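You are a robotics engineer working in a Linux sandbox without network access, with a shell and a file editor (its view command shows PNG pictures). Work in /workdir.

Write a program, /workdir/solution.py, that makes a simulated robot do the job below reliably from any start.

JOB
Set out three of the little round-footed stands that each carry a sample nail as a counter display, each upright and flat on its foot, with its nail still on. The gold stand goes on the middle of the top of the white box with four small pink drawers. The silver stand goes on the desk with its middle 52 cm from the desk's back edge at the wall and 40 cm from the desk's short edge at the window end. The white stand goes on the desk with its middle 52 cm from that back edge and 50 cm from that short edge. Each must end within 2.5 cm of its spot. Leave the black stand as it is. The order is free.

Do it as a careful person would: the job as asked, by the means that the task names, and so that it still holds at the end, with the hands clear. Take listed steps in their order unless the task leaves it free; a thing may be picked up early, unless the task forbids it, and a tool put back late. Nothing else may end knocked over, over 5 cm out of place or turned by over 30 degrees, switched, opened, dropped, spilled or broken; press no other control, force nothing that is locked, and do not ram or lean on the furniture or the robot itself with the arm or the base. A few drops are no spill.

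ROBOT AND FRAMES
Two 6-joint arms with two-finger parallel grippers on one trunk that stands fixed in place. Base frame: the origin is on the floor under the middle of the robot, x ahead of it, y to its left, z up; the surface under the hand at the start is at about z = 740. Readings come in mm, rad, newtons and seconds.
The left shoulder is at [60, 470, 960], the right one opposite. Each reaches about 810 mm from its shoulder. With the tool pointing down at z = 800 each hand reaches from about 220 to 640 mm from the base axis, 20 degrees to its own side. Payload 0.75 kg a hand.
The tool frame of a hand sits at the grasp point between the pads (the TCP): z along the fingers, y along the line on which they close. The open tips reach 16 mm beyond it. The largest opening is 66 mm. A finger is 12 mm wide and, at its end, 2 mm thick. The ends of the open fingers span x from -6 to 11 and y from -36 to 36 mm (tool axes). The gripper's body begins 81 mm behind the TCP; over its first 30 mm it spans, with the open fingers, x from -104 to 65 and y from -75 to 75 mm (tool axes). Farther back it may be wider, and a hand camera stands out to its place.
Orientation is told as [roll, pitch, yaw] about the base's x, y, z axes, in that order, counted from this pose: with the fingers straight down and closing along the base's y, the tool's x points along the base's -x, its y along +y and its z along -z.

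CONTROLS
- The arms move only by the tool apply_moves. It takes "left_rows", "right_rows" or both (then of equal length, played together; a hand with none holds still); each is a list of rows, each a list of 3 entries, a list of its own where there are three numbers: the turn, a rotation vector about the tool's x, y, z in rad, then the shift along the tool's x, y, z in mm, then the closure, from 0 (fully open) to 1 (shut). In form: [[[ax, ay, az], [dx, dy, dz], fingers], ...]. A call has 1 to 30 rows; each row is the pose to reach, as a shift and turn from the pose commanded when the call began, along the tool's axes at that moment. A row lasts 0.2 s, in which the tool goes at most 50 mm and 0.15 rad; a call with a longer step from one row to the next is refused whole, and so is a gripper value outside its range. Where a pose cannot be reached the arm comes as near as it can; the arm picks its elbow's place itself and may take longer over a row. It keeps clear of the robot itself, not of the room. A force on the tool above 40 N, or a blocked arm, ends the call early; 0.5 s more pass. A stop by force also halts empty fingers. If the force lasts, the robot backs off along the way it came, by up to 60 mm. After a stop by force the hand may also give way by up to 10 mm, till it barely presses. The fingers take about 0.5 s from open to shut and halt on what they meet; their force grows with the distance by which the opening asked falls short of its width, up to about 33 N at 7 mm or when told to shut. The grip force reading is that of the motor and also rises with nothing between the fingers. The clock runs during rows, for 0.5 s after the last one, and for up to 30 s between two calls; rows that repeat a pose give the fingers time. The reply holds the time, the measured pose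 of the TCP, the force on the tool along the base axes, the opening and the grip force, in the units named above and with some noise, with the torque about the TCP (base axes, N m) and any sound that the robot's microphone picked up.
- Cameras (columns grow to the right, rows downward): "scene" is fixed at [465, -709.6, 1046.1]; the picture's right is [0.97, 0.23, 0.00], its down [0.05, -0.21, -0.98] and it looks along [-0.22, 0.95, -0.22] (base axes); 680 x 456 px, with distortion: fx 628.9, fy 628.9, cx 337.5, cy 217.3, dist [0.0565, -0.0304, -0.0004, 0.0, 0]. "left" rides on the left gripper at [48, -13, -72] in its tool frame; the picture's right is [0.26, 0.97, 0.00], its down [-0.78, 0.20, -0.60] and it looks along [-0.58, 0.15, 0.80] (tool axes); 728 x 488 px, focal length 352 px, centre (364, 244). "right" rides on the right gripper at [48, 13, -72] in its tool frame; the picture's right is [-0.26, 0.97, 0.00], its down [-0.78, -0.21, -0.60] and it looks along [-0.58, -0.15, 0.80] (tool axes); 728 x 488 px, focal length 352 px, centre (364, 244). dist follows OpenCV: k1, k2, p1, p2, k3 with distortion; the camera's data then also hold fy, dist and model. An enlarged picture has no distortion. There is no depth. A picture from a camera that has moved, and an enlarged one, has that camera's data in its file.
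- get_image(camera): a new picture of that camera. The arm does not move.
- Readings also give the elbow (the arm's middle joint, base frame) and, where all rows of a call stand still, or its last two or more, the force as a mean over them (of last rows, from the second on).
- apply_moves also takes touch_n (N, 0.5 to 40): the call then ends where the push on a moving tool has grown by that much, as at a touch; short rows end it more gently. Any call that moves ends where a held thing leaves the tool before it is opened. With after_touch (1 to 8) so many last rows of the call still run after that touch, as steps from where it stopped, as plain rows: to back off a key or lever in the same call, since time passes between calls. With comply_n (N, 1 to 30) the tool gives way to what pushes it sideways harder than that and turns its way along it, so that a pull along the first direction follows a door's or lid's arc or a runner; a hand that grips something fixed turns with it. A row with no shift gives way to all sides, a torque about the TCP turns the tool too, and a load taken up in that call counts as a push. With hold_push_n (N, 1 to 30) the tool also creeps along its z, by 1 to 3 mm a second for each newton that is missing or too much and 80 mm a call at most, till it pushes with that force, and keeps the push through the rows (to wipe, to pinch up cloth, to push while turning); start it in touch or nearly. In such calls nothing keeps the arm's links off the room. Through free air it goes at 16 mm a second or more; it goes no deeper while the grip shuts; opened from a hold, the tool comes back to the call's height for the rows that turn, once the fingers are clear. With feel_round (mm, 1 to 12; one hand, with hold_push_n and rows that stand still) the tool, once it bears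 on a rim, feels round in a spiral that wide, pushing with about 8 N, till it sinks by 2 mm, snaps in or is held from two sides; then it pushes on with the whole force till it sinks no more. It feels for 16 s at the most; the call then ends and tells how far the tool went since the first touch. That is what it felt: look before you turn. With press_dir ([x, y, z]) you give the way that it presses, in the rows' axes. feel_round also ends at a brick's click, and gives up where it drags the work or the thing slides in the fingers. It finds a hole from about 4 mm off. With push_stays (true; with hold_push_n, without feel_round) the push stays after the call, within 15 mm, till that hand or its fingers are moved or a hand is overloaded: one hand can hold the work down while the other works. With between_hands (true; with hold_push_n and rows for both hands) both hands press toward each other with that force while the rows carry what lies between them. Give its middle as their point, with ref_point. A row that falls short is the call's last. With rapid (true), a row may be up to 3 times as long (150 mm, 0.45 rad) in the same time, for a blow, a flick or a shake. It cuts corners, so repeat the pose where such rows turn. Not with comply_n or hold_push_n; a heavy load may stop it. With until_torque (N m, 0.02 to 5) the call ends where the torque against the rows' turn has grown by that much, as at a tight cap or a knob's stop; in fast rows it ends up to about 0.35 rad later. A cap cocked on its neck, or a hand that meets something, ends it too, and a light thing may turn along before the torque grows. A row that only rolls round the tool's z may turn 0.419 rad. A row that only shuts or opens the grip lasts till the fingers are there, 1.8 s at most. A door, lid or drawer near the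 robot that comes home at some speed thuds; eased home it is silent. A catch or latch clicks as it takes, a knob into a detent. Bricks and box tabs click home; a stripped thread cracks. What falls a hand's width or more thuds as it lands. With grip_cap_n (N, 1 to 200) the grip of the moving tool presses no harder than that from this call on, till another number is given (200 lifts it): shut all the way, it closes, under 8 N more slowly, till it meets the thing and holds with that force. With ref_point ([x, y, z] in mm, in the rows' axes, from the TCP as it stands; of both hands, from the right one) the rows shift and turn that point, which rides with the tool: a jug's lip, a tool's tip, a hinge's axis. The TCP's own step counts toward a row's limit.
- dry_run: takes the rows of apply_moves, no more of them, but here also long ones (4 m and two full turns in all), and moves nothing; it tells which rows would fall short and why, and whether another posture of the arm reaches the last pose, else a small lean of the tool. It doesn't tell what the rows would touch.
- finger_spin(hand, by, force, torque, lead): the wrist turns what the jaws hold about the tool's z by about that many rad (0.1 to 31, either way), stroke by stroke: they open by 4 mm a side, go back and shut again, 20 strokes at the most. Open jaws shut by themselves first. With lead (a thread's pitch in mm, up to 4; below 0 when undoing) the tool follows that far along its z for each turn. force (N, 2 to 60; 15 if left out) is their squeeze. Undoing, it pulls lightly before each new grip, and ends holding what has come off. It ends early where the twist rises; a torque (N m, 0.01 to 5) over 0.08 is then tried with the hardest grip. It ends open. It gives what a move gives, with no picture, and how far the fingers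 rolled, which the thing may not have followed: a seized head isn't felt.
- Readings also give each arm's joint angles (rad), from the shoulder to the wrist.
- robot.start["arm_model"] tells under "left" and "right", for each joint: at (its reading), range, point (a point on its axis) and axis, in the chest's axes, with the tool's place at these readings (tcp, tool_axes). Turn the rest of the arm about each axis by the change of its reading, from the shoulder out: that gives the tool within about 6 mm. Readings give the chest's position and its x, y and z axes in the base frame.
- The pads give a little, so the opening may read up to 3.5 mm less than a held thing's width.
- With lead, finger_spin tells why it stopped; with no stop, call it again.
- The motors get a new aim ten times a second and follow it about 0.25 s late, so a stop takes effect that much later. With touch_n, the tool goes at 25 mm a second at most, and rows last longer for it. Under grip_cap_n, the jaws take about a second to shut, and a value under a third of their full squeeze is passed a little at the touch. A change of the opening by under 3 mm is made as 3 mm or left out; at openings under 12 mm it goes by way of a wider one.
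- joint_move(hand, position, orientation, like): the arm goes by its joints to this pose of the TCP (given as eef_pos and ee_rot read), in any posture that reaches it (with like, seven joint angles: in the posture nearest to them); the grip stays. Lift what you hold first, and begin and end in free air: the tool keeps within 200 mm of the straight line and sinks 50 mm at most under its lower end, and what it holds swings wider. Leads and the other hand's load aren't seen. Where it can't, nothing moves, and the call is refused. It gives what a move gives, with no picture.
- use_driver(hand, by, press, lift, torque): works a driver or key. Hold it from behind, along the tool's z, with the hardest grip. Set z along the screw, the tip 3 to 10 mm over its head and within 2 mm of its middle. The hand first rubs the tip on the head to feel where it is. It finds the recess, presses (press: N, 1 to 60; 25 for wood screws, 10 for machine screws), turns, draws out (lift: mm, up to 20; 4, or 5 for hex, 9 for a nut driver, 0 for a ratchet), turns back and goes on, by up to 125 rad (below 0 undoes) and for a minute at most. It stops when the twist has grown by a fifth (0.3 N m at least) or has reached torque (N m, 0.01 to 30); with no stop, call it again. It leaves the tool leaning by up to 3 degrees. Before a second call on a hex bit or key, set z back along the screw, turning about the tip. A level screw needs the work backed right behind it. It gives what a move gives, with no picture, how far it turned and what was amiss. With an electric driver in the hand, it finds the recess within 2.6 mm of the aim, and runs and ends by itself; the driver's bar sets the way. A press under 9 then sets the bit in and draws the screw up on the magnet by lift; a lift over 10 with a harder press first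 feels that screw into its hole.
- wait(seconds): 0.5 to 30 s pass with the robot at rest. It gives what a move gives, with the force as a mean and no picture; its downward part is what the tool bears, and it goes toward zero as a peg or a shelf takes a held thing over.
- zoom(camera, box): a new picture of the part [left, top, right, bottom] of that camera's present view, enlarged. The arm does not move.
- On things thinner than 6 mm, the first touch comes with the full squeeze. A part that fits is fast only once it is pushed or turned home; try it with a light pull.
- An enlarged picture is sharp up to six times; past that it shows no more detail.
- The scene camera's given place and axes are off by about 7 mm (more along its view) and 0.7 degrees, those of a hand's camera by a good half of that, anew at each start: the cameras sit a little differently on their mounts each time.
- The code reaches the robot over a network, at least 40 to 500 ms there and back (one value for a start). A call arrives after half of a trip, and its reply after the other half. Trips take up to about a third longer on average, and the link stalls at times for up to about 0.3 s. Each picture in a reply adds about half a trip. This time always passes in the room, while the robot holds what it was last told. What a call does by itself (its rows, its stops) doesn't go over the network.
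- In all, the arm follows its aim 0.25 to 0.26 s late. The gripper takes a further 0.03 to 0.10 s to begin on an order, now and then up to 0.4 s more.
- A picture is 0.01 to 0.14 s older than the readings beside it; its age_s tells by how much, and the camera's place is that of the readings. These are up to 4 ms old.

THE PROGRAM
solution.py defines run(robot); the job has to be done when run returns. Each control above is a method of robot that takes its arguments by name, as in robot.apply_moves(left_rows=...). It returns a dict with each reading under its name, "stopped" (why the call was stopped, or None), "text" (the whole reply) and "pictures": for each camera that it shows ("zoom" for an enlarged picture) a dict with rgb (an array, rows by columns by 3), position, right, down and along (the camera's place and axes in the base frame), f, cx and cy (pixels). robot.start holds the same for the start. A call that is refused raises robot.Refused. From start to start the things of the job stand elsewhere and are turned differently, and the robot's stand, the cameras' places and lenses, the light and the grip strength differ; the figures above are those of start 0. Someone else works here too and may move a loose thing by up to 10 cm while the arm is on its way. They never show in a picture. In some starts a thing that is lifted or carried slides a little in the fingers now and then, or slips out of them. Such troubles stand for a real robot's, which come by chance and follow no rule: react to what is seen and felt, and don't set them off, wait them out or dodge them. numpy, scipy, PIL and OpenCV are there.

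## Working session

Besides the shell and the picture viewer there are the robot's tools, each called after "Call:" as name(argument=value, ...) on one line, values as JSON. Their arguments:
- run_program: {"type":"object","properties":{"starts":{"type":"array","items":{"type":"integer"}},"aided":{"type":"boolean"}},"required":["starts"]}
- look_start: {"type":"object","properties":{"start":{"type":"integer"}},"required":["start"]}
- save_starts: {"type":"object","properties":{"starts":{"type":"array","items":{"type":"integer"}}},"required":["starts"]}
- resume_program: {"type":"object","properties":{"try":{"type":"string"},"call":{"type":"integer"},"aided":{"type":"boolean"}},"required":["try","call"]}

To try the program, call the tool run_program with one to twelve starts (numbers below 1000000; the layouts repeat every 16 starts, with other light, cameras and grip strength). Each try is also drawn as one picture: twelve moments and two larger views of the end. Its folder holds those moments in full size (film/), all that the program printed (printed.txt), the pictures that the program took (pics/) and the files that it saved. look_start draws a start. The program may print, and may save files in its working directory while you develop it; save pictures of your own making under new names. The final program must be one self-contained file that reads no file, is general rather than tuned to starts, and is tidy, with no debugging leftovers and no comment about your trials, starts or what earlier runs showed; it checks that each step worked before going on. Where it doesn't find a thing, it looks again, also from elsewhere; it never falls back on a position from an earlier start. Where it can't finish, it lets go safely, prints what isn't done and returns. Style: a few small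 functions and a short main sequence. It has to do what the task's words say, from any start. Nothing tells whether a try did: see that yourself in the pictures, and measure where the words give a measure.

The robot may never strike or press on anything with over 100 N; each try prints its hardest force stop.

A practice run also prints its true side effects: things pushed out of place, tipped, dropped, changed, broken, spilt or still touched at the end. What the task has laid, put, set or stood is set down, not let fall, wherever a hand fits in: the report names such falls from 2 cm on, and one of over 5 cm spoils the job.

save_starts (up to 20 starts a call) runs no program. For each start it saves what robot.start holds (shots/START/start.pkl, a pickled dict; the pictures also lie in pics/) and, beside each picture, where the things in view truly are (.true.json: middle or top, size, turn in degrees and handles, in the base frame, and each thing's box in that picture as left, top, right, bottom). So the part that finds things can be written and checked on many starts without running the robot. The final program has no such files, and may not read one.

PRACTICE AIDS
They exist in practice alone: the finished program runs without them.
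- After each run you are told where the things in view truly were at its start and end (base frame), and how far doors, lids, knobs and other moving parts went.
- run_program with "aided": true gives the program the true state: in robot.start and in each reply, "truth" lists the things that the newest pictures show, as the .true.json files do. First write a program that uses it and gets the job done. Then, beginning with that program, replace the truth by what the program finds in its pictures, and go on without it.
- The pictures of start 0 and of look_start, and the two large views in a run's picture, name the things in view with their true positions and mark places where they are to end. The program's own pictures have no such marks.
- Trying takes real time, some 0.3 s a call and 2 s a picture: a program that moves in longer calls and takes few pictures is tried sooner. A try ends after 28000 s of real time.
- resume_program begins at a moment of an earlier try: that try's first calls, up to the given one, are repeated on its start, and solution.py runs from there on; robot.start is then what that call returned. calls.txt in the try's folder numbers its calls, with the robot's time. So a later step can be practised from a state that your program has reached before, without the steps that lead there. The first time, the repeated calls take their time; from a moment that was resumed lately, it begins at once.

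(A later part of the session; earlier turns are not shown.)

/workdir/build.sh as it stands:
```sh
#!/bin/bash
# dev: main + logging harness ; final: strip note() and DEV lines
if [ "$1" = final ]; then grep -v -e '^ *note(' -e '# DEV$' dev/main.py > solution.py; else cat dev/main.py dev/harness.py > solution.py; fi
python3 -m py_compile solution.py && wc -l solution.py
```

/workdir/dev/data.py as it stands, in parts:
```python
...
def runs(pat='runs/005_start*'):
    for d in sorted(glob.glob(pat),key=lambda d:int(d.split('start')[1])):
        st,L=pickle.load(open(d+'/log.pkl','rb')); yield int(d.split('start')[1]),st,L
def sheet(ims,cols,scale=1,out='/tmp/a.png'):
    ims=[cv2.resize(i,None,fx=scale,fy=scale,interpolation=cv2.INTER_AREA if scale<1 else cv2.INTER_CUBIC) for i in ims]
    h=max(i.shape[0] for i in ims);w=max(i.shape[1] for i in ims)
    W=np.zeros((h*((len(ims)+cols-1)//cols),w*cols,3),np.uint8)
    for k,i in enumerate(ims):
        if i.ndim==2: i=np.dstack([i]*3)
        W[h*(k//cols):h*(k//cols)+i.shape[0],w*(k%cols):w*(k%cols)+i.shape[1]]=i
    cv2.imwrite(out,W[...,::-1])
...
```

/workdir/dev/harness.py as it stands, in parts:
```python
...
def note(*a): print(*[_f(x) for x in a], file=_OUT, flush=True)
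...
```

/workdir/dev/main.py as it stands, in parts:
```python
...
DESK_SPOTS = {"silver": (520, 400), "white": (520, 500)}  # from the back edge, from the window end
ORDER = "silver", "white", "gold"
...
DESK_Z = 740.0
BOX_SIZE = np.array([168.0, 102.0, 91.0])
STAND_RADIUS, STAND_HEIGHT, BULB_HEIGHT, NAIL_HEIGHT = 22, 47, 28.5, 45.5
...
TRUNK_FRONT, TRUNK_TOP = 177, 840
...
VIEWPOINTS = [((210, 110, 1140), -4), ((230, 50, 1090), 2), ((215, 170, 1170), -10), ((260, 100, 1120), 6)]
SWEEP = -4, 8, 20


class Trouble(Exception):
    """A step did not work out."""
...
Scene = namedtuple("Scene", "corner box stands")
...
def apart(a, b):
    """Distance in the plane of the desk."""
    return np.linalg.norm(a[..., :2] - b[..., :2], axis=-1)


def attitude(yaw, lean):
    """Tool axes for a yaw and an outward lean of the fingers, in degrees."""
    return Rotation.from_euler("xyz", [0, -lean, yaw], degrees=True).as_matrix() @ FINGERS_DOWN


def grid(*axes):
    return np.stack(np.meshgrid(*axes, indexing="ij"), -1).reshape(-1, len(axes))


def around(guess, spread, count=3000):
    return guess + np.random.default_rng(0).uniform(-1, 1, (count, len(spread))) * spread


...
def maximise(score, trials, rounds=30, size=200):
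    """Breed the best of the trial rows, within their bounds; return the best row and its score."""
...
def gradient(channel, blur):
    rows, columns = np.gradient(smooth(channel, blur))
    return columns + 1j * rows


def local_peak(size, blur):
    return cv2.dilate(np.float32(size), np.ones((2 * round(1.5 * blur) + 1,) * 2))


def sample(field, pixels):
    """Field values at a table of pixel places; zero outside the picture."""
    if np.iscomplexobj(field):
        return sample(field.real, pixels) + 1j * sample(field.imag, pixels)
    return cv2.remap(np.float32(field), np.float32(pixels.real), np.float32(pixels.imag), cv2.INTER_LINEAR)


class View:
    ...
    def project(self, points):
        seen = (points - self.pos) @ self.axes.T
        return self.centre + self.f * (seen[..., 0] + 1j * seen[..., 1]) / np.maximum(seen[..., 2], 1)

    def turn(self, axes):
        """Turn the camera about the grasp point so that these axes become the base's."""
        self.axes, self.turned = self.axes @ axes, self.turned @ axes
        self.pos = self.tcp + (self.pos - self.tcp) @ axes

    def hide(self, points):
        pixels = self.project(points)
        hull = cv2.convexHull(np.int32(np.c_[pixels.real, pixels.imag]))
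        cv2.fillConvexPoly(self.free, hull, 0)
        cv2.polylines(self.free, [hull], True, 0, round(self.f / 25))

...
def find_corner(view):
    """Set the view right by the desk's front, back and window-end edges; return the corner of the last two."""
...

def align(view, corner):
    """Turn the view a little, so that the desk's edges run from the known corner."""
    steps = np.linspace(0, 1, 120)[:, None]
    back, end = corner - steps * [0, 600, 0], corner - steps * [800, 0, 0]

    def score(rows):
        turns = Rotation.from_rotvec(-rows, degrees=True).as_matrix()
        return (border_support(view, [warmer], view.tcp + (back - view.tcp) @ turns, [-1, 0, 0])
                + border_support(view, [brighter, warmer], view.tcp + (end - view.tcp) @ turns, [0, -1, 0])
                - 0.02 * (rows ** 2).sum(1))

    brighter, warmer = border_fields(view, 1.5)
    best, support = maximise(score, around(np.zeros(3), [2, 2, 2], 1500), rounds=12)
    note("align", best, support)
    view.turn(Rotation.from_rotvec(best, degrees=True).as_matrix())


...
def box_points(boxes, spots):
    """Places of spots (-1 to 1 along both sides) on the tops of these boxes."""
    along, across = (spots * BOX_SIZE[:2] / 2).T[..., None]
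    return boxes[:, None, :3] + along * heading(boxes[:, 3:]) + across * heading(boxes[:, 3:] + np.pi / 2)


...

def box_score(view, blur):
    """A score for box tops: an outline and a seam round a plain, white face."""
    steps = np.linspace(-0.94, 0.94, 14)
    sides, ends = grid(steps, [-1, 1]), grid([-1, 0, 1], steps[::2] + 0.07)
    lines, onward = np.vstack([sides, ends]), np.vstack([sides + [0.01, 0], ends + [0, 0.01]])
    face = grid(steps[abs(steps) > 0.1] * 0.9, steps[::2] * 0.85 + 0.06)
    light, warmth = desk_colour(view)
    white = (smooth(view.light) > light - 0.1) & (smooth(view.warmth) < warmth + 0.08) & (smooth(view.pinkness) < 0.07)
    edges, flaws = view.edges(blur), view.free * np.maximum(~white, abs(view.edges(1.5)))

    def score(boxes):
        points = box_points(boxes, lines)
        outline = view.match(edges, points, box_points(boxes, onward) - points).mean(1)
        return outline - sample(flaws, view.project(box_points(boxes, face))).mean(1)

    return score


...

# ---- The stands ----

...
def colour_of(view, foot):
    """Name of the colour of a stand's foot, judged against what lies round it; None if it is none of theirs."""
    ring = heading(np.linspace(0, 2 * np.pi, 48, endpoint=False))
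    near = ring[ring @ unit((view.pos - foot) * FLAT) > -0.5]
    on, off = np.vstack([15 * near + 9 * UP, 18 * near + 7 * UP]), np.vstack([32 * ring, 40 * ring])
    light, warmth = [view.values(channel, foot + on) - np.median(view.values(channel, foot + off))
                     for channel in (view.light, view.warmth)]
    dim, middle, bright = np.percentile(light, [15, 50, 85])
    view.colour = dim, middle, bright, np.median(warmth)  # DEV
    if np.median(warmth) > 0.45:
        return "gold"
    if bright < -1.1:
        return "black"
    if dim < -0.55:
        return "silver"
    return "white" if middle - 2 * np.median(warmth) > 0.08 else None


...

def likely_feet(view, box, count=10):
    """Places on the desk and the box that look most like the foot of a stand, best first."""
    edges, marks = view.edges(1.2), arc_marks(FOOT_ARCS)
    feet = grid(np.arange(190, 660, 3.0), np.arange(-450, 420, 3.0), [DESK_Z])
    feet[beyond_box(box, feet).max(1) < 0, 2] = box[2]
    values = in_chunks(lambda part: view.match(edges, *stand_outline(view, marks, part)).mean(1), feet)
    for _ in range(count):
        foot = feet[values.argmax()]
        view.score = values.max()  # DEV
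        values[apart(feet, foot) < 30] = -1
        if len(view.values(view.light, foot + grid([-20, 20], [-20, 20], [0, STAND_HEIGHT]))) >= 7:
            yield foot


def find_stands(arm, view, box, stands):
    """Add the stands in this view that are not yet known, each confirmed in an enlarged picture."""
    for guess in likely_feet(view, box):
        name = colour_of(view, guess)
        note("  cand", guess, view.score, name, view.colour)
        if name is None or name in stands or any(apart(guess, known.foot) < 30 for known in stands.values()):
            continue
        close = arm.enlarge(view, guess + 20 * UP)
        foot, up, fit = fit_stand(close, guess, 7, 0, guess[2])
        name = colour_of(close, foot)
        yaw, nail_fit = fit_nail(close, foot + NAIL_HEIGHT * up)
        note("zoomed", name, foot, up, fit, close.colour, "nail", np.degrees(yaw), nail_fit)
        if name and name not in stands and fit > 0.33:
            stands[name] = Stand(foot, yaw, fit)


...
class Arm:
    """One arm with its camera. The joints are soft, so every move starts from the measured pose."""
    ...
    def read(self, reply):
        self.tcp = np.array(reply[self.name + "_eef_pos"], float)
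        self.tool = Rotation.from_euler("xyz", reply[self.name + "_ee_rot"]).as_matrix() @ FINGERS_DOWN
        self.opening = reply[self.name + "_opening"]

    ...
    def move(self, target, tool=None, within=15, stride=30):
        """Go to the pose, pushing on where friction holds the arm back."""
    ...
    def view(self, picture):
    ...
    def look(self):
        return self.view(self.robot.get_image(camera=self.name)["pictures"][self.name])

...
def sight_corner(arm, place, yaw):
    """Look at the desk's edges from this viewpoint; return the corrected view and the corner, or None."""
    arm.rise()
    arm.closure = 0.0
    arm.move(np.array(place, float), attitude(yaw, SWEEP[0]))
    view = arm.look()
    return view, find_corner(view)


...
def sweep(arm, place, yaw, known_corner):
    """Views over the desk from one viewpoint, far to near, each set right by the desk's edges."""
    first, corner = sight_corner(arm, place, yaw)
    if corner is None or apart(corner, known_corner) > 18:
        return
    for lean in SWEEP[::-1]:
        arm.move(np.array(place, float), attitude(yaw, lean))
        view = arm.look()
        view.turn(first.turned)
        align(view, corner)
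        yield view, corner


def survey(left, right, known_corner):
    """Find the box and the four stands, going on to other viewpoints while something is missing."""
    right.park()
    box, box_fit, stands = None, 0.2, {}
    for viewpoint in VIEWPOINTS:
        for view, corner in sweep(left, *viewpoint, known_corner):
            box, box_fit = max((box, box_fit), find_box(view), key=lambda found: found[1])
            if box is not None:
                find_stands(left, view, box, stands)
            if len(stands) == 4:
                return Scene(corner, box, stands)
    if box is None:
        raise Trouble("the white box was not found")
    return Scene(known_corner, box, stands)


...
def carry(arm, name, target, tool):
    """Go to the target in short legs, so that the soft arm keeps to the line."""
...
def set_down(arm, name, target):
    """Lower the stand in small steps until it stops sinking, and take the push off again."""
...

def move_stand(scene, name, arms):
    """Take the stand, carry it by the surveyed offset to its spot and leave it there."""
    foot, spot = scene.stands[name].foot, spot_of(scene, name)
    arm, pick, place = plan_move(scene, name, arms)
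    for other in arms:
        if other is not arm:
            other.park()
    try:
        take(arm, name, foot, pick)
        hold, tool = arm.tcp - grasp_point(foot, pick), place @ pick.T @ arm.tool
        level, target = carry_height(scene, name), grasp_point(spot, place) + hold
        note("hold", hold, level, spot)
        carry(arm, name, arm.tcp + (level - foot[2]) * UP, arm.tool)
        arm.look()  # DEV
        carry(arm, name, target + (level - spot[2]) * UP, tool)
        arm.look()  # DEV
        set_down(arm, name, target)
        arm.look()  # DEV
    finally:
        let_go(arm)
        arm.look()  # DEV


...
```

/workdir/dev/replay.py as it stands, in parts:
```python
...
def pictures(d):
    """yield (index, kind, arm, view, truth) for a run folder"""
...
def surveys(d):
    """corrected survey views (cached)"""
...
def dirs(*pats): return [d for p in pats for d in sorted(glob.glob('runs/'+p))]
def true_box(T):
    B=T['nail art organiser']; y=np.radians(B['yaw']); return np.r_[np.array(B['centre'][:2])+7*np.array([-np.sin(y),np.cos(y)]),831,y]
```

View /tmp/a.png

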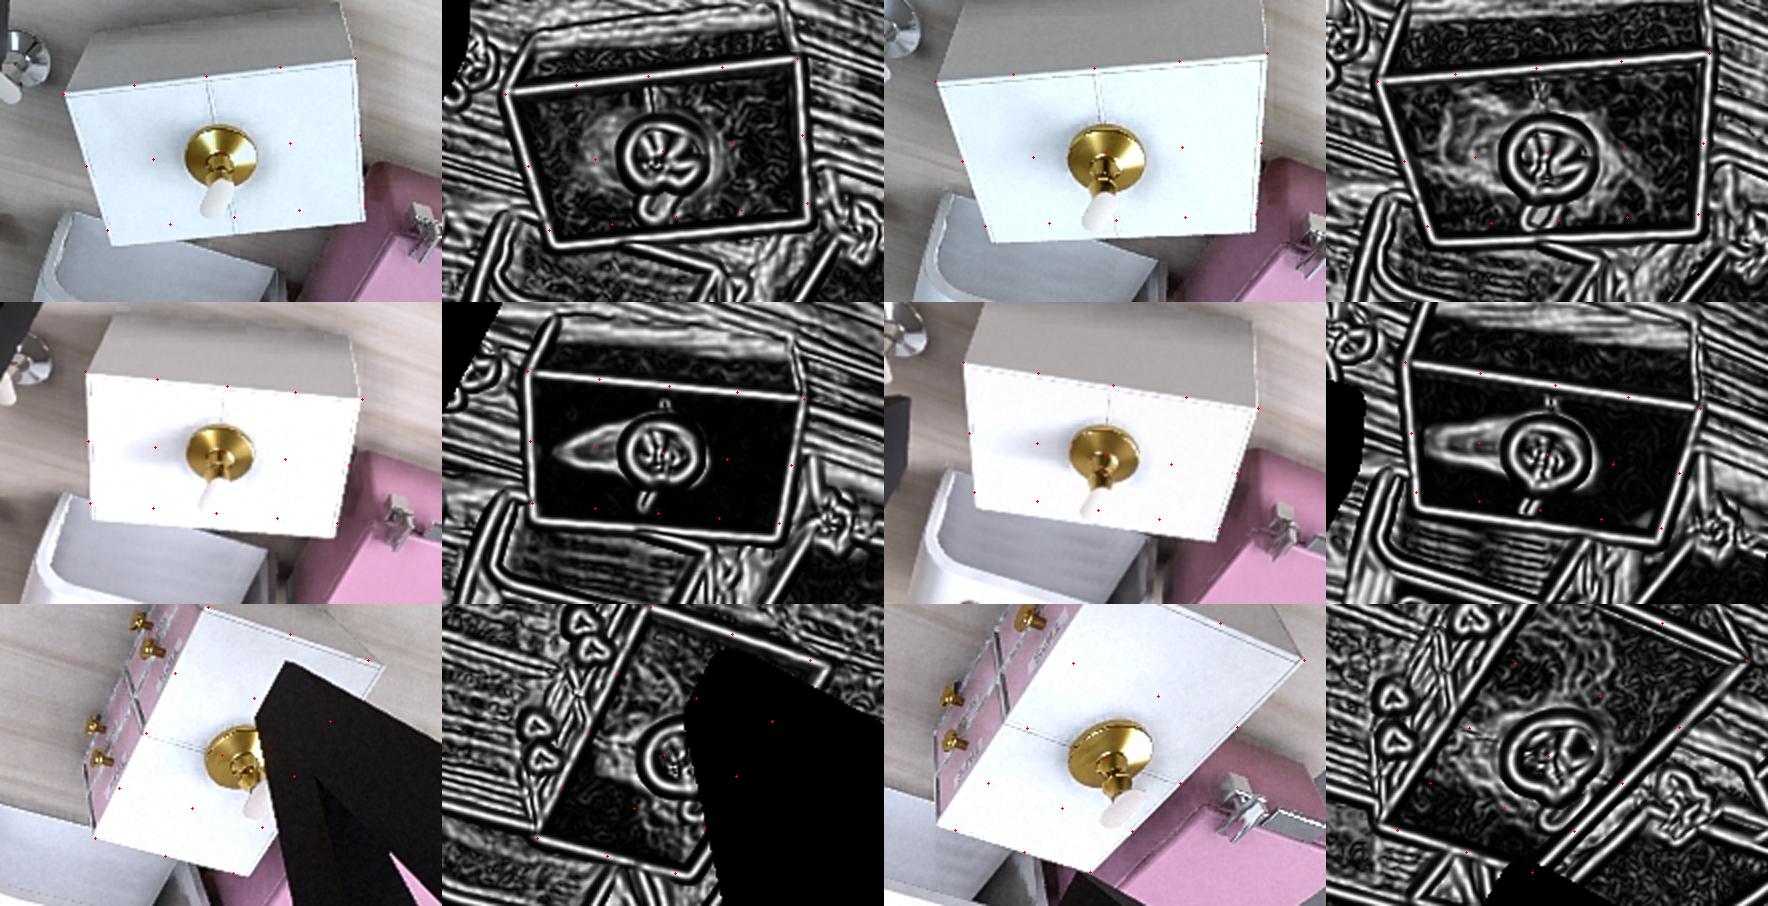

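View /tmp/b.png

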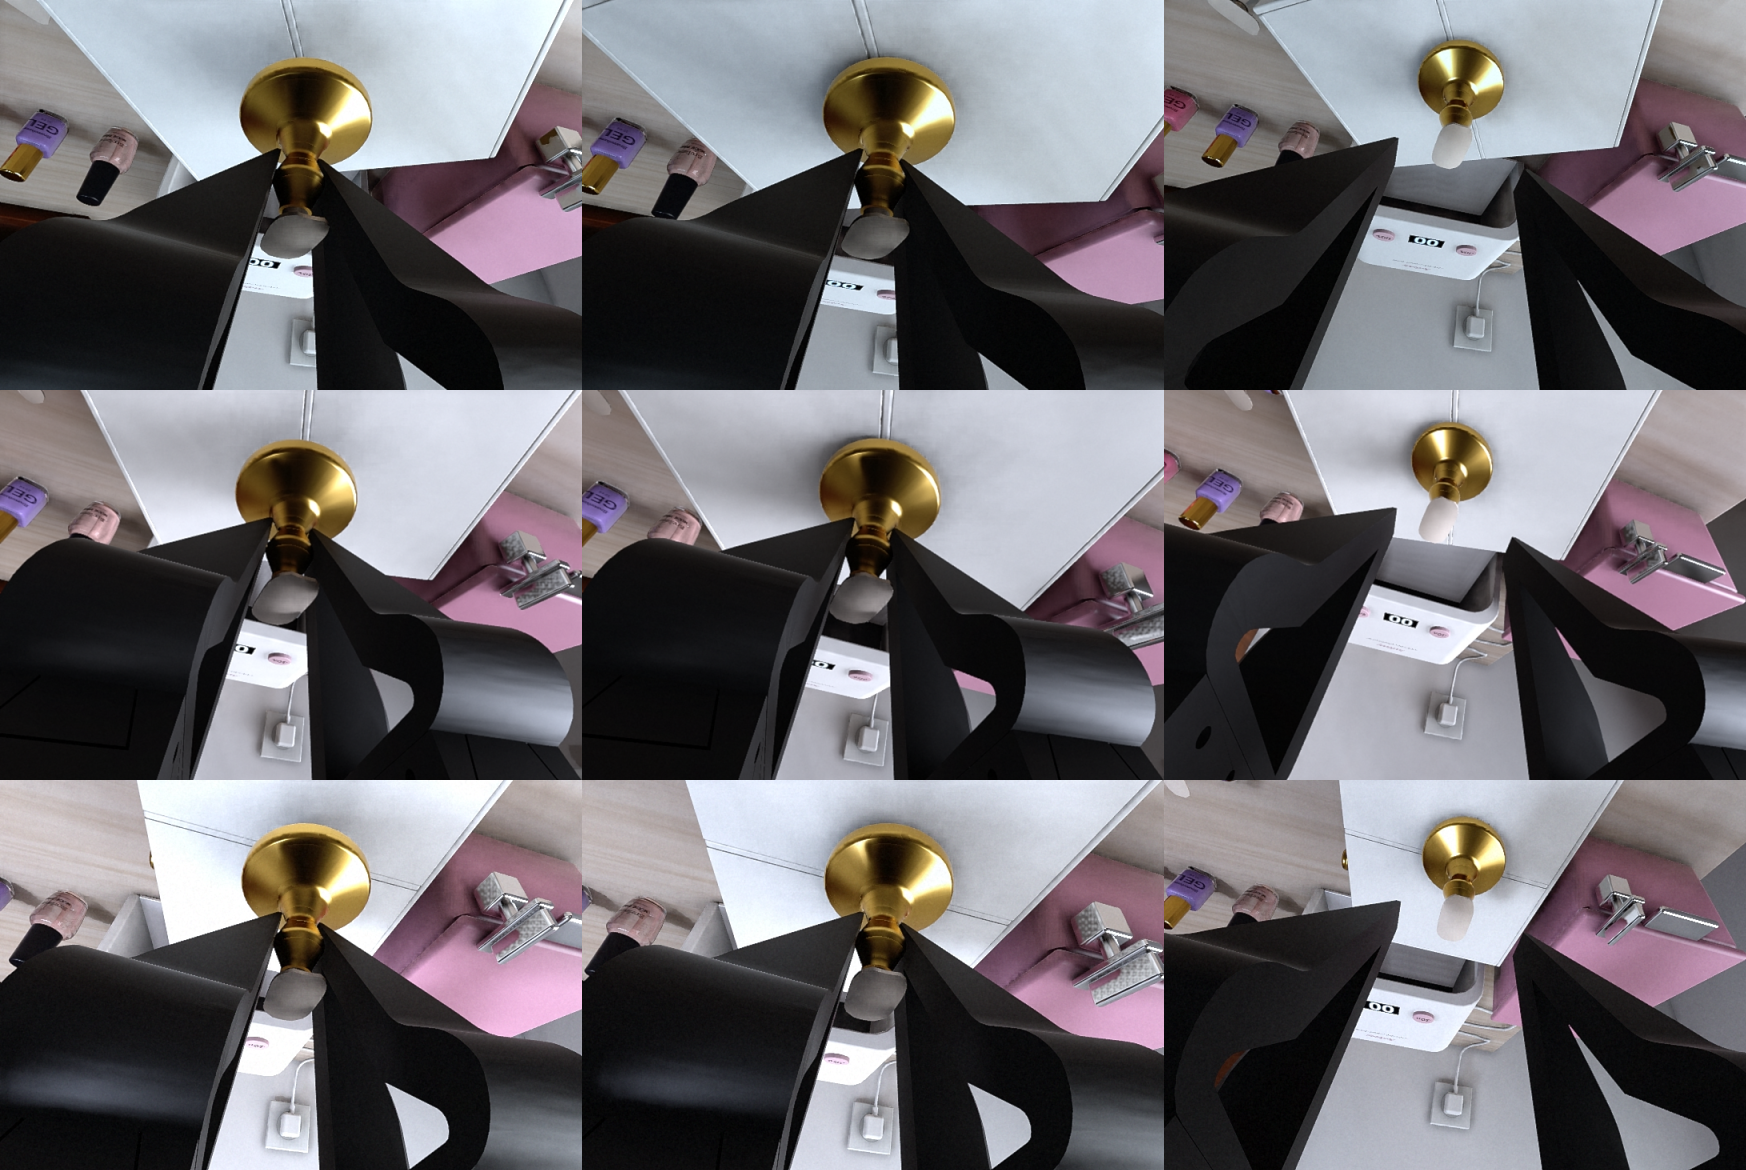

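```bash
cd /workdir && python3 - <<'E'
s=open('dev/main.py').read()
s=s.replace("np.array([168.0, 102.0, 91.0])","np.array([167.0, 112.0, 91.0])")
a=s.index('def box_score'); b=s.index('# ---- The stands')
s=s[:a]+'''def box_score(view, blur, least_seen):
    """A score for box tops: a bright outline round a plain face, of which this share has to be in sight."""
    steps = np.linspace(-0.95, 0.95, 15)
    rim = np.vstack([grid(steps, [-1, 1]), grid([-1, 1], np.linspace(-0.93, 0.93, 10))])
    face = 0.9 * grid(steps[::2], steps[1::3])
    slope = gradient(view.light - view.pinkness, blur)
    slope *= view.free / (local_peak(abs(slope), blur) + 0.02 / blur)
    uncovered = view.free * (1 - local_peak(view.warmth - 2 * view.pinkness > 0.8, 3))

    def score(boxes):
        pixels = view.project(box_points(boxes, rim))
        along = view.project(box_points(boxes, rim + 0.01 * np.trunc(rim[:, ::-1]) * [1, -1])) - pixels
        outline = (sample(slope, pixels) * np.exp(-1j * np.angle(along))).imag
        seen = np.maximum(sample(view.free, pixels).mean(1), least_seen)
        pixels = view.project(box_points(boxes, face))
        weights = sample(uncovered, pixels) + 1e-6
        flaws = 3 * np.maximum(sample(view.pinkness, pixels) - 0.06, 0)
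        for values in sample(view.light, pixels), 3 * sample(view.warmth, pixels):
            flaws += abs(values - np.average(values, 1, weights)[:, None])
        return (outline * abs(outline)).mean(1) / seen - np.average(flaws, 1, weights)

    return score


def fit_box(view, guess, spread, least_seen):
    for blur, limits in (4, spread), (2, [4, 4, spread[2], 0.04]):
        guess, fit = maximise(box_score(view, blur, least_seen), around(guess, limits, 800), rounds=10)
    return guess, fit


def find_box(view):
    trials = grid(np.arange(260, 660, 12), np.arange(-60, 420, 12), [DESK_Z + BOX_SIZE[2]], np.arange(0, 3.2, 0.13))
    rough, _ = maximise(box_score(view, 5, 0.8), trials, rounds=8)
    box, fit = fit_box(view, rough, [8, 8, 0, 0.1], 0.8)
    note("box", box, fit)
    return box, fit


'''+s[b:]
open('dev/main.py','w').write(s)
s=open('dev/replay.py').read().replace("+7*np","+2*np"); open('dev/replay.py','w').write(s)
E
cat > dev/t2.py <<'E'
from replay import *
import time,data
for d in dirs('006*'):
    out=[]
    for i,v,T in list(surveys(d))[-24:]:
        t=time.time(); b,f=M.find_box(v); out.append('%d:%.2f'%(M.apart(b,true_box(T)),f))
    print(d,*out,time.time()-t)
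S=pickle.load(open('dev/seat.pkl','rb'))
for s,st,L in data.runs():
    a=M.Arm(types.SimpleNamespace(start=st),'left'); a.seat=S[s,'left']; out=[]
    for e in L[:3]:
        a.read(e['read']); v=a.view(e['pic']); c=M.find_corner(v); b,f=M.find_box(v); tb=true_box(e['known'])
        v.hide(M.box_points(tb[None],M.grid([-1.2,1.2],[-1.2,1.2]))[0]); b2,f2=M.find_box(v)
        out.append('%d:%.2f (hidden %.2f)%s'%(M.apart(b,tb),f,f2,'' if c is not None else '*'))
    print(s,*out)
E
python3 dev/t2.py
cat > dev/t3.py <<'E'
from replay import *
ims=[]
for d in dirs('006*'):
    for i,n,a,v,T in pictures(d):
        if a.name=='left' and a.tcp[2]<1000 and a.opening<20 and M.apart(a.tcp,true_box(T))<30:
            tb=true_box(T); out=[]
            for off in([0,0],[8,8],[40,0],[-40,0],[0,40],[0,-40],[70,0],[-70,0]):
                b,f=M.fit_box(v,tb+[*off,0,0],[18,18,4,.12],.15); out.append('%s %.2f'%((b-tb)[:2].round(),f))
            print(d,*out)
            im=np.uint8(v.rgb); im[v.free<1,0]=150; ims.append(im)
sheet(ims[::2],3,.7)
E
python3 dev/t3.py
```

```text
runs/006_start0 5:0.45 5:0.45 5:0.45 5:0.46 5:0.55 5:0.57 5:0.55 6:0.57 6:0.52 6:0.51 5:0.48 5:0.50 6:0.55 5:0.57 5:0.54 5:0.54 6:0.42 6:0.41 6:0.42 5:0.41 6:0.51 5:0.49 6:0.53 6:0.49 0.45711255073547363
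runs/006_start14 5:0.50 8:0.42 7:0.38 6:0.45 4:0.55 5:0.55 5:0.58 5:0.52 6:0.52 6:0.52 6:0.53 6:0.52 5:0.53 5:0.54 5:0.54 5:0.55 5:0.46 7:0.37 6:0.42 4:0.45 4:0.53 5:0.51 5:0.52 4:0.54 0.4931967258453369
runs/006_start2 1:0.48 5:0.48 5:0.50 1:0.48 4:0.49 4:0.53 1:0.47 4:0.50 5:0.46 1:0.43 5:0.45 257:0.31 257:0.29 5:0.37 249:0.17 258:0.27 5:0.46 1:0.47 1:0.41 4:0.41 256:0.33 259:0.29 257:0.34 256:0.31 0.4776740074157715
1 5:0.58 (hidden 0.35) 5:0.58 (hidden 0.41) 6:0.55 (hidden 0.36)*
2 14:0.39 (hidden 0.19)* 4:0.41 (hidden 0.31) 22:0.45 (hidden 0.27)
3 5:0.52 (hidden 0.37) 3:0.54 (hidden 0.42) 7:0.48 (hidden 0.31)
5 7:0.50 (hidden 0.37) 8:0.48 (hidden 0.36) 6:0.47 (hidden 0.32)
6 6:0.42 (hidden 0.21) 2:0.47 (hidden 0.22)* 2:0.53 (hidden 0.26)*
7 4:0.45 (hidden 0.39) 2:0.41 (hidden 0.38)* 2:0.46 (hidden 0.37)*
8 229:0.43 (hidden 0.43) 231:0.45 (hidden 0.45) 3:0.41 (hidden 0.38)
11 8:0.55 (hidden 0.36) 10:0.54 (hidden 0.37) 7:0.51 (hidden 0.34)
14 3:0.54 (hidden 0.37)* 4:0.52 (hidden 0.34) 4:0.38 (hidden 0.38)*
15 10:0.49 (hidden 0.35)* 11:0.52 (hidden 0.36) 8:0.50 (hidden 0.37)*
runs/006_start0 [ 7. 11.] 0.56 [ 7. 11.] 0.56 [19. 15.] 0.23 [-21.  -7.] 0.22 [-20.  54.] 0.20 [-17. -38.] -0.12 [ 51. -13.] -0.37 [-90.  17.] 0.08
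runs/006_start0 [ 6. 11.] 0.50 [ 6. 11.] 0.50 [19. 18.] 0.14 [-32.  -4.] 0.22 [-16.  59.] 0.25 [-19. -29.] -0.11 [83. -7.] -0.25 [-84.   5.] 0.13
runs/006_start14 [11. -0.] 0.53 [11.  0.] 0.53 [19.  2.] 0.31 [-23.  -8.] 0.23 [-20.  20.] -0.10 [-22. -23.] -0.01 [54.  9.] 0.07 [-73. -21.] 0.17
runs/006_start14 [-2. -3.] 0.36 [-2. -3.] 0.36 [23.  3.] 0.05 [-19.  -8.] 0.23 [-20.  22.] -0.10 [-20. -20.] -0.03 [50. 14.] -0.07 [-89.  11.] 0.18
runs/006_start2 [-17.  -6.] 0.48 [-1. -5.] 0.51 [27. -5.] 0.39 [-40.  -6.] 0.50 [-5. 26.] -0.49 [-14. -19.] -0.02 [51. -5.] 0.14 [-51.  -6.] 0.39
runs/006_start2 [-20.  -6.] 0.49 [-8. -6.] 0.43 [25. -6.] 0.30 [-26.  -6.] 0.53 [ 9. 26.] -0.43 [  7. -62.] -0.07 [49. -3.] -0.10 [-49.  -6.] 0.47
```

```bash
cd /workdir && python3 - <<'E'
s=open('dev/main.py').read()
s=s.replace('''def find_box(view):
    trials = grid(np.arange(260, 660, 12), np.arange(-60, 420, 12), [DESK_Z + BOX_SIZE[2]], np.arange(0, 3.2, 0.13))
''','''def find_box(view, corner):
    trials = grid(*work_area(corner, 12), [DESK_Z + BOX_SIZE[2]], np.arange(0, 3.2, 0.13))
''')
s=s.replace('''def align(view, corner):''','''def work_area(corner, step):
    """The x and y values over the front half of the desk, where the hands reach."""
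    return np.arange(TRUNK_FRONT, corner[0] - 410, step), np.arange(-450, corner[1], step)


def align(view, corner):''')
s=s.replace("def likely_feet(view, box, count=10)","def likely_feet(view, corner, box, count=10)").replace("grid(np.arange(190, 660, 3.0), np.arange(-450, 420, 3.0), [DESK_Z])","grid(*work_area(corner, 3), [DESK_Z])")
s=s.replace("def find_stands(arm, view, box, stands)","def find_stands(arm, view, corner, box, stands)").replace("likely_feet(view, box)","likely_feet(view, corner, box)").replace("find_stands(left, view, box, stands)","find_stands(left, view, corner, box, stands)").replace("find_box(view), key","find_box(view, corner), key")
open('dev/main.py','w').write(s)
s=open('dev/replay.py').read()+'''def true_corner(T): return np.array(T['black practice stand']['centre'])+[640,730,-21]
'''
s=s.replace("T={}\n","T={}\n    for n,k,r in L[::-1]:\n        for t in r.get('truth') or []: T[t['name']]=t\n    for t in st.get('truth') or []: T[t['name']]=t\n")
open('dev/replay.py','w').write(s)
s=open('dev/t2.py').read().replace("b,f=M.find_box(v); out","b,f=M.find_box(v,true_corner(T)); out").replace("M.find_box(v)","M.find_box(v,true_corner(L[-1]['known']))")
open('dev/t2.py','w').write(s)
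E
python3 dev/t2.py
cat > dev/t4.py <<'E'
from replay import *
R={}
for d in dirs(*sys.argv[1:]):
    for i,v,T in list(surveys(d)):
        got=[]
        for k,f in enumerate(M.likely_feet(v,true_corner(T),true_box(T))):
            n=[n for n in('gold','silver','white','black') if M.apart(f,np.array(T[n+' practice stand']['centre']))<18]; n=n[0] if n else 'none'
            M.colour_of(v,f); R.setdefault(n,[]).append([k,v.score,*v.colour,v.colour[2]-v.colour[0]])
for n in R: print(n,len(R[n])); print(np.percentile(R[n],[0,5,50,95,100],axis=0))
E
python3 dev/t4.py '006*'
```

```text
runs/006_start0 5:0.45 5:0.45 5:0.45 5:0.46 5:0.55 5:0.57 5:0.55 6:0.57 6:0.52 6:0.51 5:0.48 5:0.50 6:0.55 5:0.57 5:0.54 5:0.54 6:0.42 6:0.41 6:0.42 5:0.41 6:0.51 5:0.49 6:0.53 6:0.49 0.716766357421875
runs/006_start14 5:0.50 8:0.42 7:0.38 6:0.45 5:0.55 5:0.55 5:0.58 5:0.52 6:0.52 6:0.52 6:0.53 6:0.52 5:0.53 5:0.54 5:0.54 5:0.55 5:0.46 8:0.37 6:0.42 4:0.45 4:0.53 5:0.51 5:0.52 4:0.54 0.8556668758392334
runs/006_start2 1:0.48 5:0.48 5:0.50 1:0.48 4:0.49 4:0.53 1:0.47 4:0.50 5:0.46 1:0.43 5:0.45 5:0.46 146:0.36 5:0.37 5:0.29 148:0.33 5:0.46 1:0.47 1:0.41 4:0.41 4:0.43 4:0.34 4:0.42 4:0.44 0.7081894874572754
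1 5:0.58 (hidden 0.37) 5:0.58 (hidden 0.41) 6:0.55 (hidden 0.36)*
2 14:0.39 (hidden 0.27)* 4:0.41 (hidden 0.36) 22:0.45 (hidden 0.27)
3 5:0.52 (hidden 0.29) 3:0.54 (hidden 0.32) 7:0.48 (hidden 0.33)
5 7:0.50 (hidden 0.30) 8:0.48 (hidden 0.40) 6:0.47 (hidden 0.23)
6 6:0.42 (hidden 0.27) 2:0.47 (hidden 0.22)* 2:0.53 (hidden 0.26)*
7 4:0.45 (hidden 0.39) 2:0.41 (hidden 0.30)* 2:0.46 (hidden 0.29)*
8 1:0.46 (hidden 0.33) 1:0.50 (hidden 0.38) 3:0.41 (hidden 0.33)
11 8:0.55 (hidden 0.31) 10:0.55 (hidden 0.35) 7:0.51 (hidden 0.35)
14 3:0.54 (hidden 0.37)* 4:0.52 (hidden 0.44) 4:0.38 (hidden 0.38)*
15 10:0.49 (hidden 0.35)* 11:0.52 (hidden 0.36) 8:0.50 (hidden 0.37)*
gold 100
[[ 0.    0.32 -1.23 -0.97 -0.75  0.69  0.33]
 [ 0.    0.45 -1.19 -0.94 -0.69  0.76  0.36]
 [ 0.    0.51 -1.07 -0.73 -0.29  0.83  0.79]
 [ 1.    0.58 -0.91 -0.58  0.2   0.91  1.22]
 [ 1.    0.6  -0.79 -0.53  0.24  0.93  1.35]]
white 63
[[ 0.    0.41 -0.08  0.08  0.11 -0.15  0.01]
 [ 0.    0.47 -0.04  0.12  0.16 -0.14  0.06]
 [ 0.    0.59  0.15  0.2   0.24 -0.1   0.11]
 [ 1.    0.65  0.18  0.24  0.31 -0.05  0.24]
 [ 2.    0.67  0.18  0.28  0.35 -0.03  0.28]]
silver 105
[[ 0.    0.24 -1.52 -0.81 -0.3  -0.13  0.51]
 [ 0.    0.27 -1.22 -0.76 -0.11 -0.12  0.65]
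 [ 2.    0.35 -0.66 -0.16  0.24 -0.08  0.89]
 [ 3.    0.42 -0.4  -0.04  0.35  0.02  1.36]
 [ 6.    0.45 -0.34  0.03  0.4   0.03  1.6 ]]
none 934
[[ 0.    0.18 -1.52 -0.98 -0.84 -0.59  0.  ]
 [ 1.    0.21 -1.1  -0.58 -0.3  -0.14  0.01]
 [ 4.    0.25 -0.06  0.02  0.06  0.    0.12]
 [ 8.    0.31  0.36  0.36  0.4   0.79  0.9 ]
 [ 9.    0.46  0.47  0.48  0.53  1.02  1.33]]
black 14
[[ 0.    0.45 -2.11 -1.82 -1.63 -0.16  0.41]
 [ 0.    0.47 -2.08 -1.82 -1.62 -0.16  0.43]
 [ 1.    0.57 -2.05 -1.76 -1.48 -0.16  0.53]
 [ 1.35  0.62 -1.96 -1.74 -1.33 -0.14  0.7 ]
 [ 2.    0.64 -1.95 -1.72 -1.32 -0.13  0.78]]
```

View /tmp/a.png

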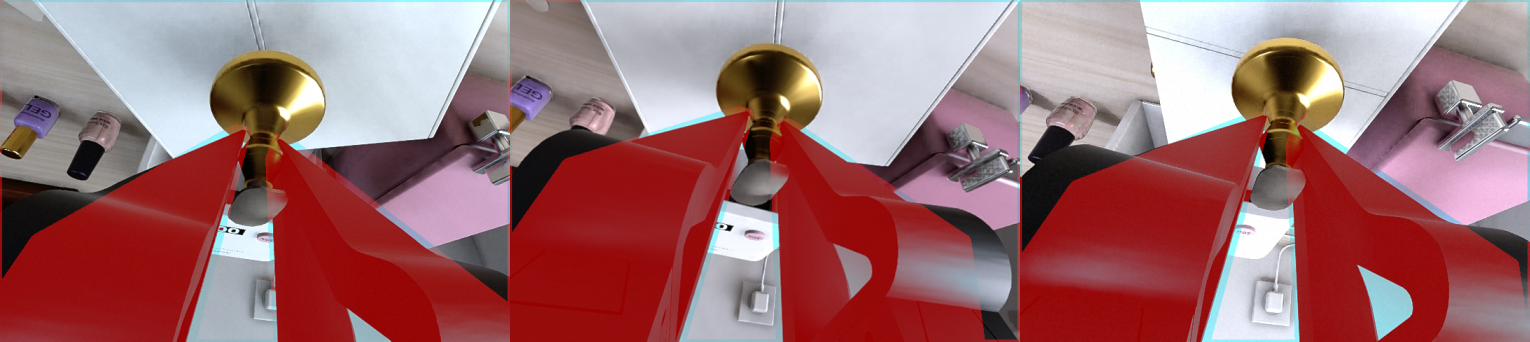

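```bash
cd /workdir && python3 - <<'E'
s=open('dev/main.py').read()
a=s.index('def box_score'); b=s.index('# ---- The stands')
s=s[:a]+'''def box_score(view, blur, whole):
    """A score for box tops: a bright outline round a plain face; on all sides, or as far as it is in sight."""
    steps = np.linspace(-0.92, 0.92, 12)
    rim = np.vstack([grid([-1, 1], steps), grid([-1, 1], steps)[:, ::-1]])
    onward = rim + 0.01 * np.trunc(rim[:, ::-1]) * [1, -1]
    face = grid(np.linspace(-0.86, 0.86, 8), np.linspace(-0.8, 0.8, 5))
    slope = gradient(view.light - view.pinkness, blur)
    slope *= view.free / (local_peak(abs(slope), blur) + 0.02 / blur)
    not_gold = view.free * (1 - local_peak(view.warmth - 2 * view.pinkness > 0.8, 3))

    def score(boxes):
        pixels = view.project(box_points(boxes, face))
        weights = sample(not_gold, pixels) + 1e-6
        flaws = 3 * np.maximum(sample(view.pinkness, pixels) - 0.06, 0)
        for values in sample(view.light, pixels), 3 * sample(view.warmth, pixels):
            flaws += abs(values - np.average(values, 1, weights)[:, None])
        pixels = view.project(box_points(boxes, rim))
        inward = (sample(slope, pixels) * np.exp(-1j * np.angle(view.project(box_points(boxes, onward)) - pixels))).imag
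        sides = (inward * abs(inward)).reshape(len(boxes), 4, -1).mean(2)
        if whole:
            return np.sort(sides) @ [0.3, 0.4, 0.2, 0.1] - np.average(flaws, 1, weights)
        return sides.mean(1) / np.maximum(sample(view.free, pixels).mean(1), 0.15) - np.average(flaws, 1, weights)

    return score


def fit_box(view, guess, spread, whole):
    for blur, limits in (4, spread), (2, [4, 4, spread[2], 0.04]):
        guess, fit = maximise(box_score(view, blur, whole), around(guess, limits, 800), rounds=10)
    note("box", guess, fit, whole)
    return guess, fit


def find_box(view, corner):
    trials = grid(*work_area(corner, 14), [DESK_Z + BOX_SIZE[2]], np.arange(0, 3.3, 0.15))
    rough, _ = maximise(box_score(view, 5, True), trials, rounds=8)
    return fit_box(view, rough, [8, 8, 0, 0.1], True)


'''+s[b:]
s=s.replace('''    if bright < -1.1:
        return "black"
    if dim < -0.55:
        return "silver"
    return "white" if middle - 2 * np.median(warmth) > 0.08 else None''','''    if middle + bright < -2.2:
        return "black"
    if bright - 2 * dim > 0.65:
        return "silver"
    return "white" if middle - 2 * np.median(warmth) > 0.06 else None''')
s=s.replace('''            yield foot

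''','''            yield foot, likeness

''').replace('''        foot = feet[values.argmax()]
        view.score = values.max()  # DEV
''','''        foot, likeness = feet[values.argmax()], values.max()
''').replace("for guess in likely_feet","for guess, likeness in likely_feet").replace("guess, view.score, name","guess, likeness, name")
s=s.replace('''        if name is None or name in stands or any(apart(guess, known.foot) < 30 for known in stands.values()):
''','''        if name is None or name in stands or likeness < (0.22 if name == "silver" else 0.3):
''')
s=s.replace("if name and name not in stands and fit > 0.33:","if name and name not in stands and fit > 0.33 and all(apart(foot, s.foot) > 30 for s in stands.values()):")
s=s.replace("SWEEP = -4, 8, 20\n","EDGE_LEAN, SWEEP = -4, [(20, 0), (8, -16), (-3, -16)]\n").replace("attitude(yaw, SWEEP[0])","attitude(yaw, EDGE_LEAN)")
s=s.replace('''    for lean in SWEEP[::-1]:
        arm.move(np.array(place, float), attitude(yaw, lean))''','''    for lean, turn in SWEEP:
        arm.move(np.array(place, float), attitude(yaw + turn, lean))''')
s=s.replace('''                return Scene(corner, box, stands)
    if box is None:''','''                break
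        if set(ORDER) <= set(stands):
            return Scene((corner + known_corner) / 2, box, stands)
    if box is None:''').replace("box, box_fit, stands = None, 0.2, {}","box, box_fit, stands = None, 0.28, {}")
s=s.replace('''def move_stand(scene, name, arms):''','''def box_is_below(arm, box):
    return fit_box(arm.look(), box, [20, 20, 4, 0.12], False)[1] > 0.28


def find_box_again(arm, name, scene, tilt):
    """Draw back and up with the stand, and look where the box has gone."""
    for back, height, lean in (130, 170, 15), (200, 200, 15), (150, 220, 25):
        place = scene.box[:3] + [-back, 0, height]
        carry(arm, name, np.maximum(place, [230, -np.inf, 0]), tilt @ attitude(-15 * arm.side, lean))
        view = arm.look()
        view.turn(tilt)
        box, fit = find_box(view, scene.corner)
        if fit > 0.28:
            return scene._replace(box=box)
    raise Trouble("the white box was lost from sight")


def move_stand(scene, name, arms):''')
s=s.replace('''        arm.look()  # DEV
        set_down(arm, name, target)
''','''        if name not in DESK_SPOTS:
            note("BELOW", str(box_is_below(arm, scene.box + [*hold, 0])))
        else:
            arm.look()  # DEV
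        set_down(arm, name, target)
''')
open('dev/main.py','w').write(s)
E
sed -i 's/,\.15); out/,False); out/' dev/t3.py; python3 dev/t2.py; ./build.sh
```

```text
runs/006_start0 6:0.38 6:0.39 6:0.38 6:0.39 5:0.55 5:0.57 5:0.56 5:0.57 6:0.52 6:0.52 6:0.46 5:0.50 5:0.56 5:0.57 6:0.42 5:0.55 7:0.36 7:0.35 7:0.36 7:0.35 5:0.51 5:0.50 5:0.54 5:0.50 0.36555933952331543
runs/006_start14 6:0.50 7:0.38 6:0.34 6:0.45 5:0.55 5:0.56 5:0.58 5:0.50 6:0.53 6:0.53 6:0.54 5:0.53 5:0.52 6:0.55 5:0.54 5:0.55 5:0.47 6:0.34 6:0.38 5:0.46 4:0.54 5:0.51 5:0.53 4:0.53 0.40370607376098633
runs/006_start2 1:0.44 4:0.34 5:0.38 4:0.46 4:0.35 4:0.41 3:0.40 4:0.35 5:0.34 2:0.39 5:0.32 5:0.35 164:0.11 2:0.20 4:0.15 148:0.11 5:0.34 2:0.41 2:0.32 4:0.31 4:0.32 2:0.30 4:0.31 4:0.32 0.3545241355895996
1 6:0.58 (hidden 0.18) 6:0.58 (hidden 0.09) 6:0.55 (hidden 0.18)*
2 16:0.24 (hidden 0.15)* 4:0.25 (hidden 0.12) 21:0.41 (hidden 0.15)
3 5:0.52 (hidden 0.21) 2:0.53 (hidden 0.15) 6:0.44 (hidden 0.18)
5 6:0.27 (hidden 0.17) 8:0.26 (hidden 0.15) 7:0.45 (hidden 0.18)
6 6:0.42 (hidden 0.06) 2:0.48 (hidden 0.10)* 3:0.52 (hidden 0.05)*
7 3:0.45 (hidden 0.18) 3:0.39 (hidden 0.12)* 2:0.46 (hidden 0.19)*
8 1:0.36 (hidden 0.16) 2:0.35 (hidden 0.16) 0:0.40 (hidden 0.11)
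11 8:0.56 (hidden 0.19) 10:0.54 (hidden 0.12) 7:0.51 (hidden 0.24)
14 3:0.53 (hidden 0.15)* 4:0.52 (hidden 0.16) 3:0.32 (hidden 0.16)*
15 11:0.46 (hidden 0.18)* 11:0.49 (hidden 0.13) 8:0.50 (hidden 0.20)*
796 solution.py
```

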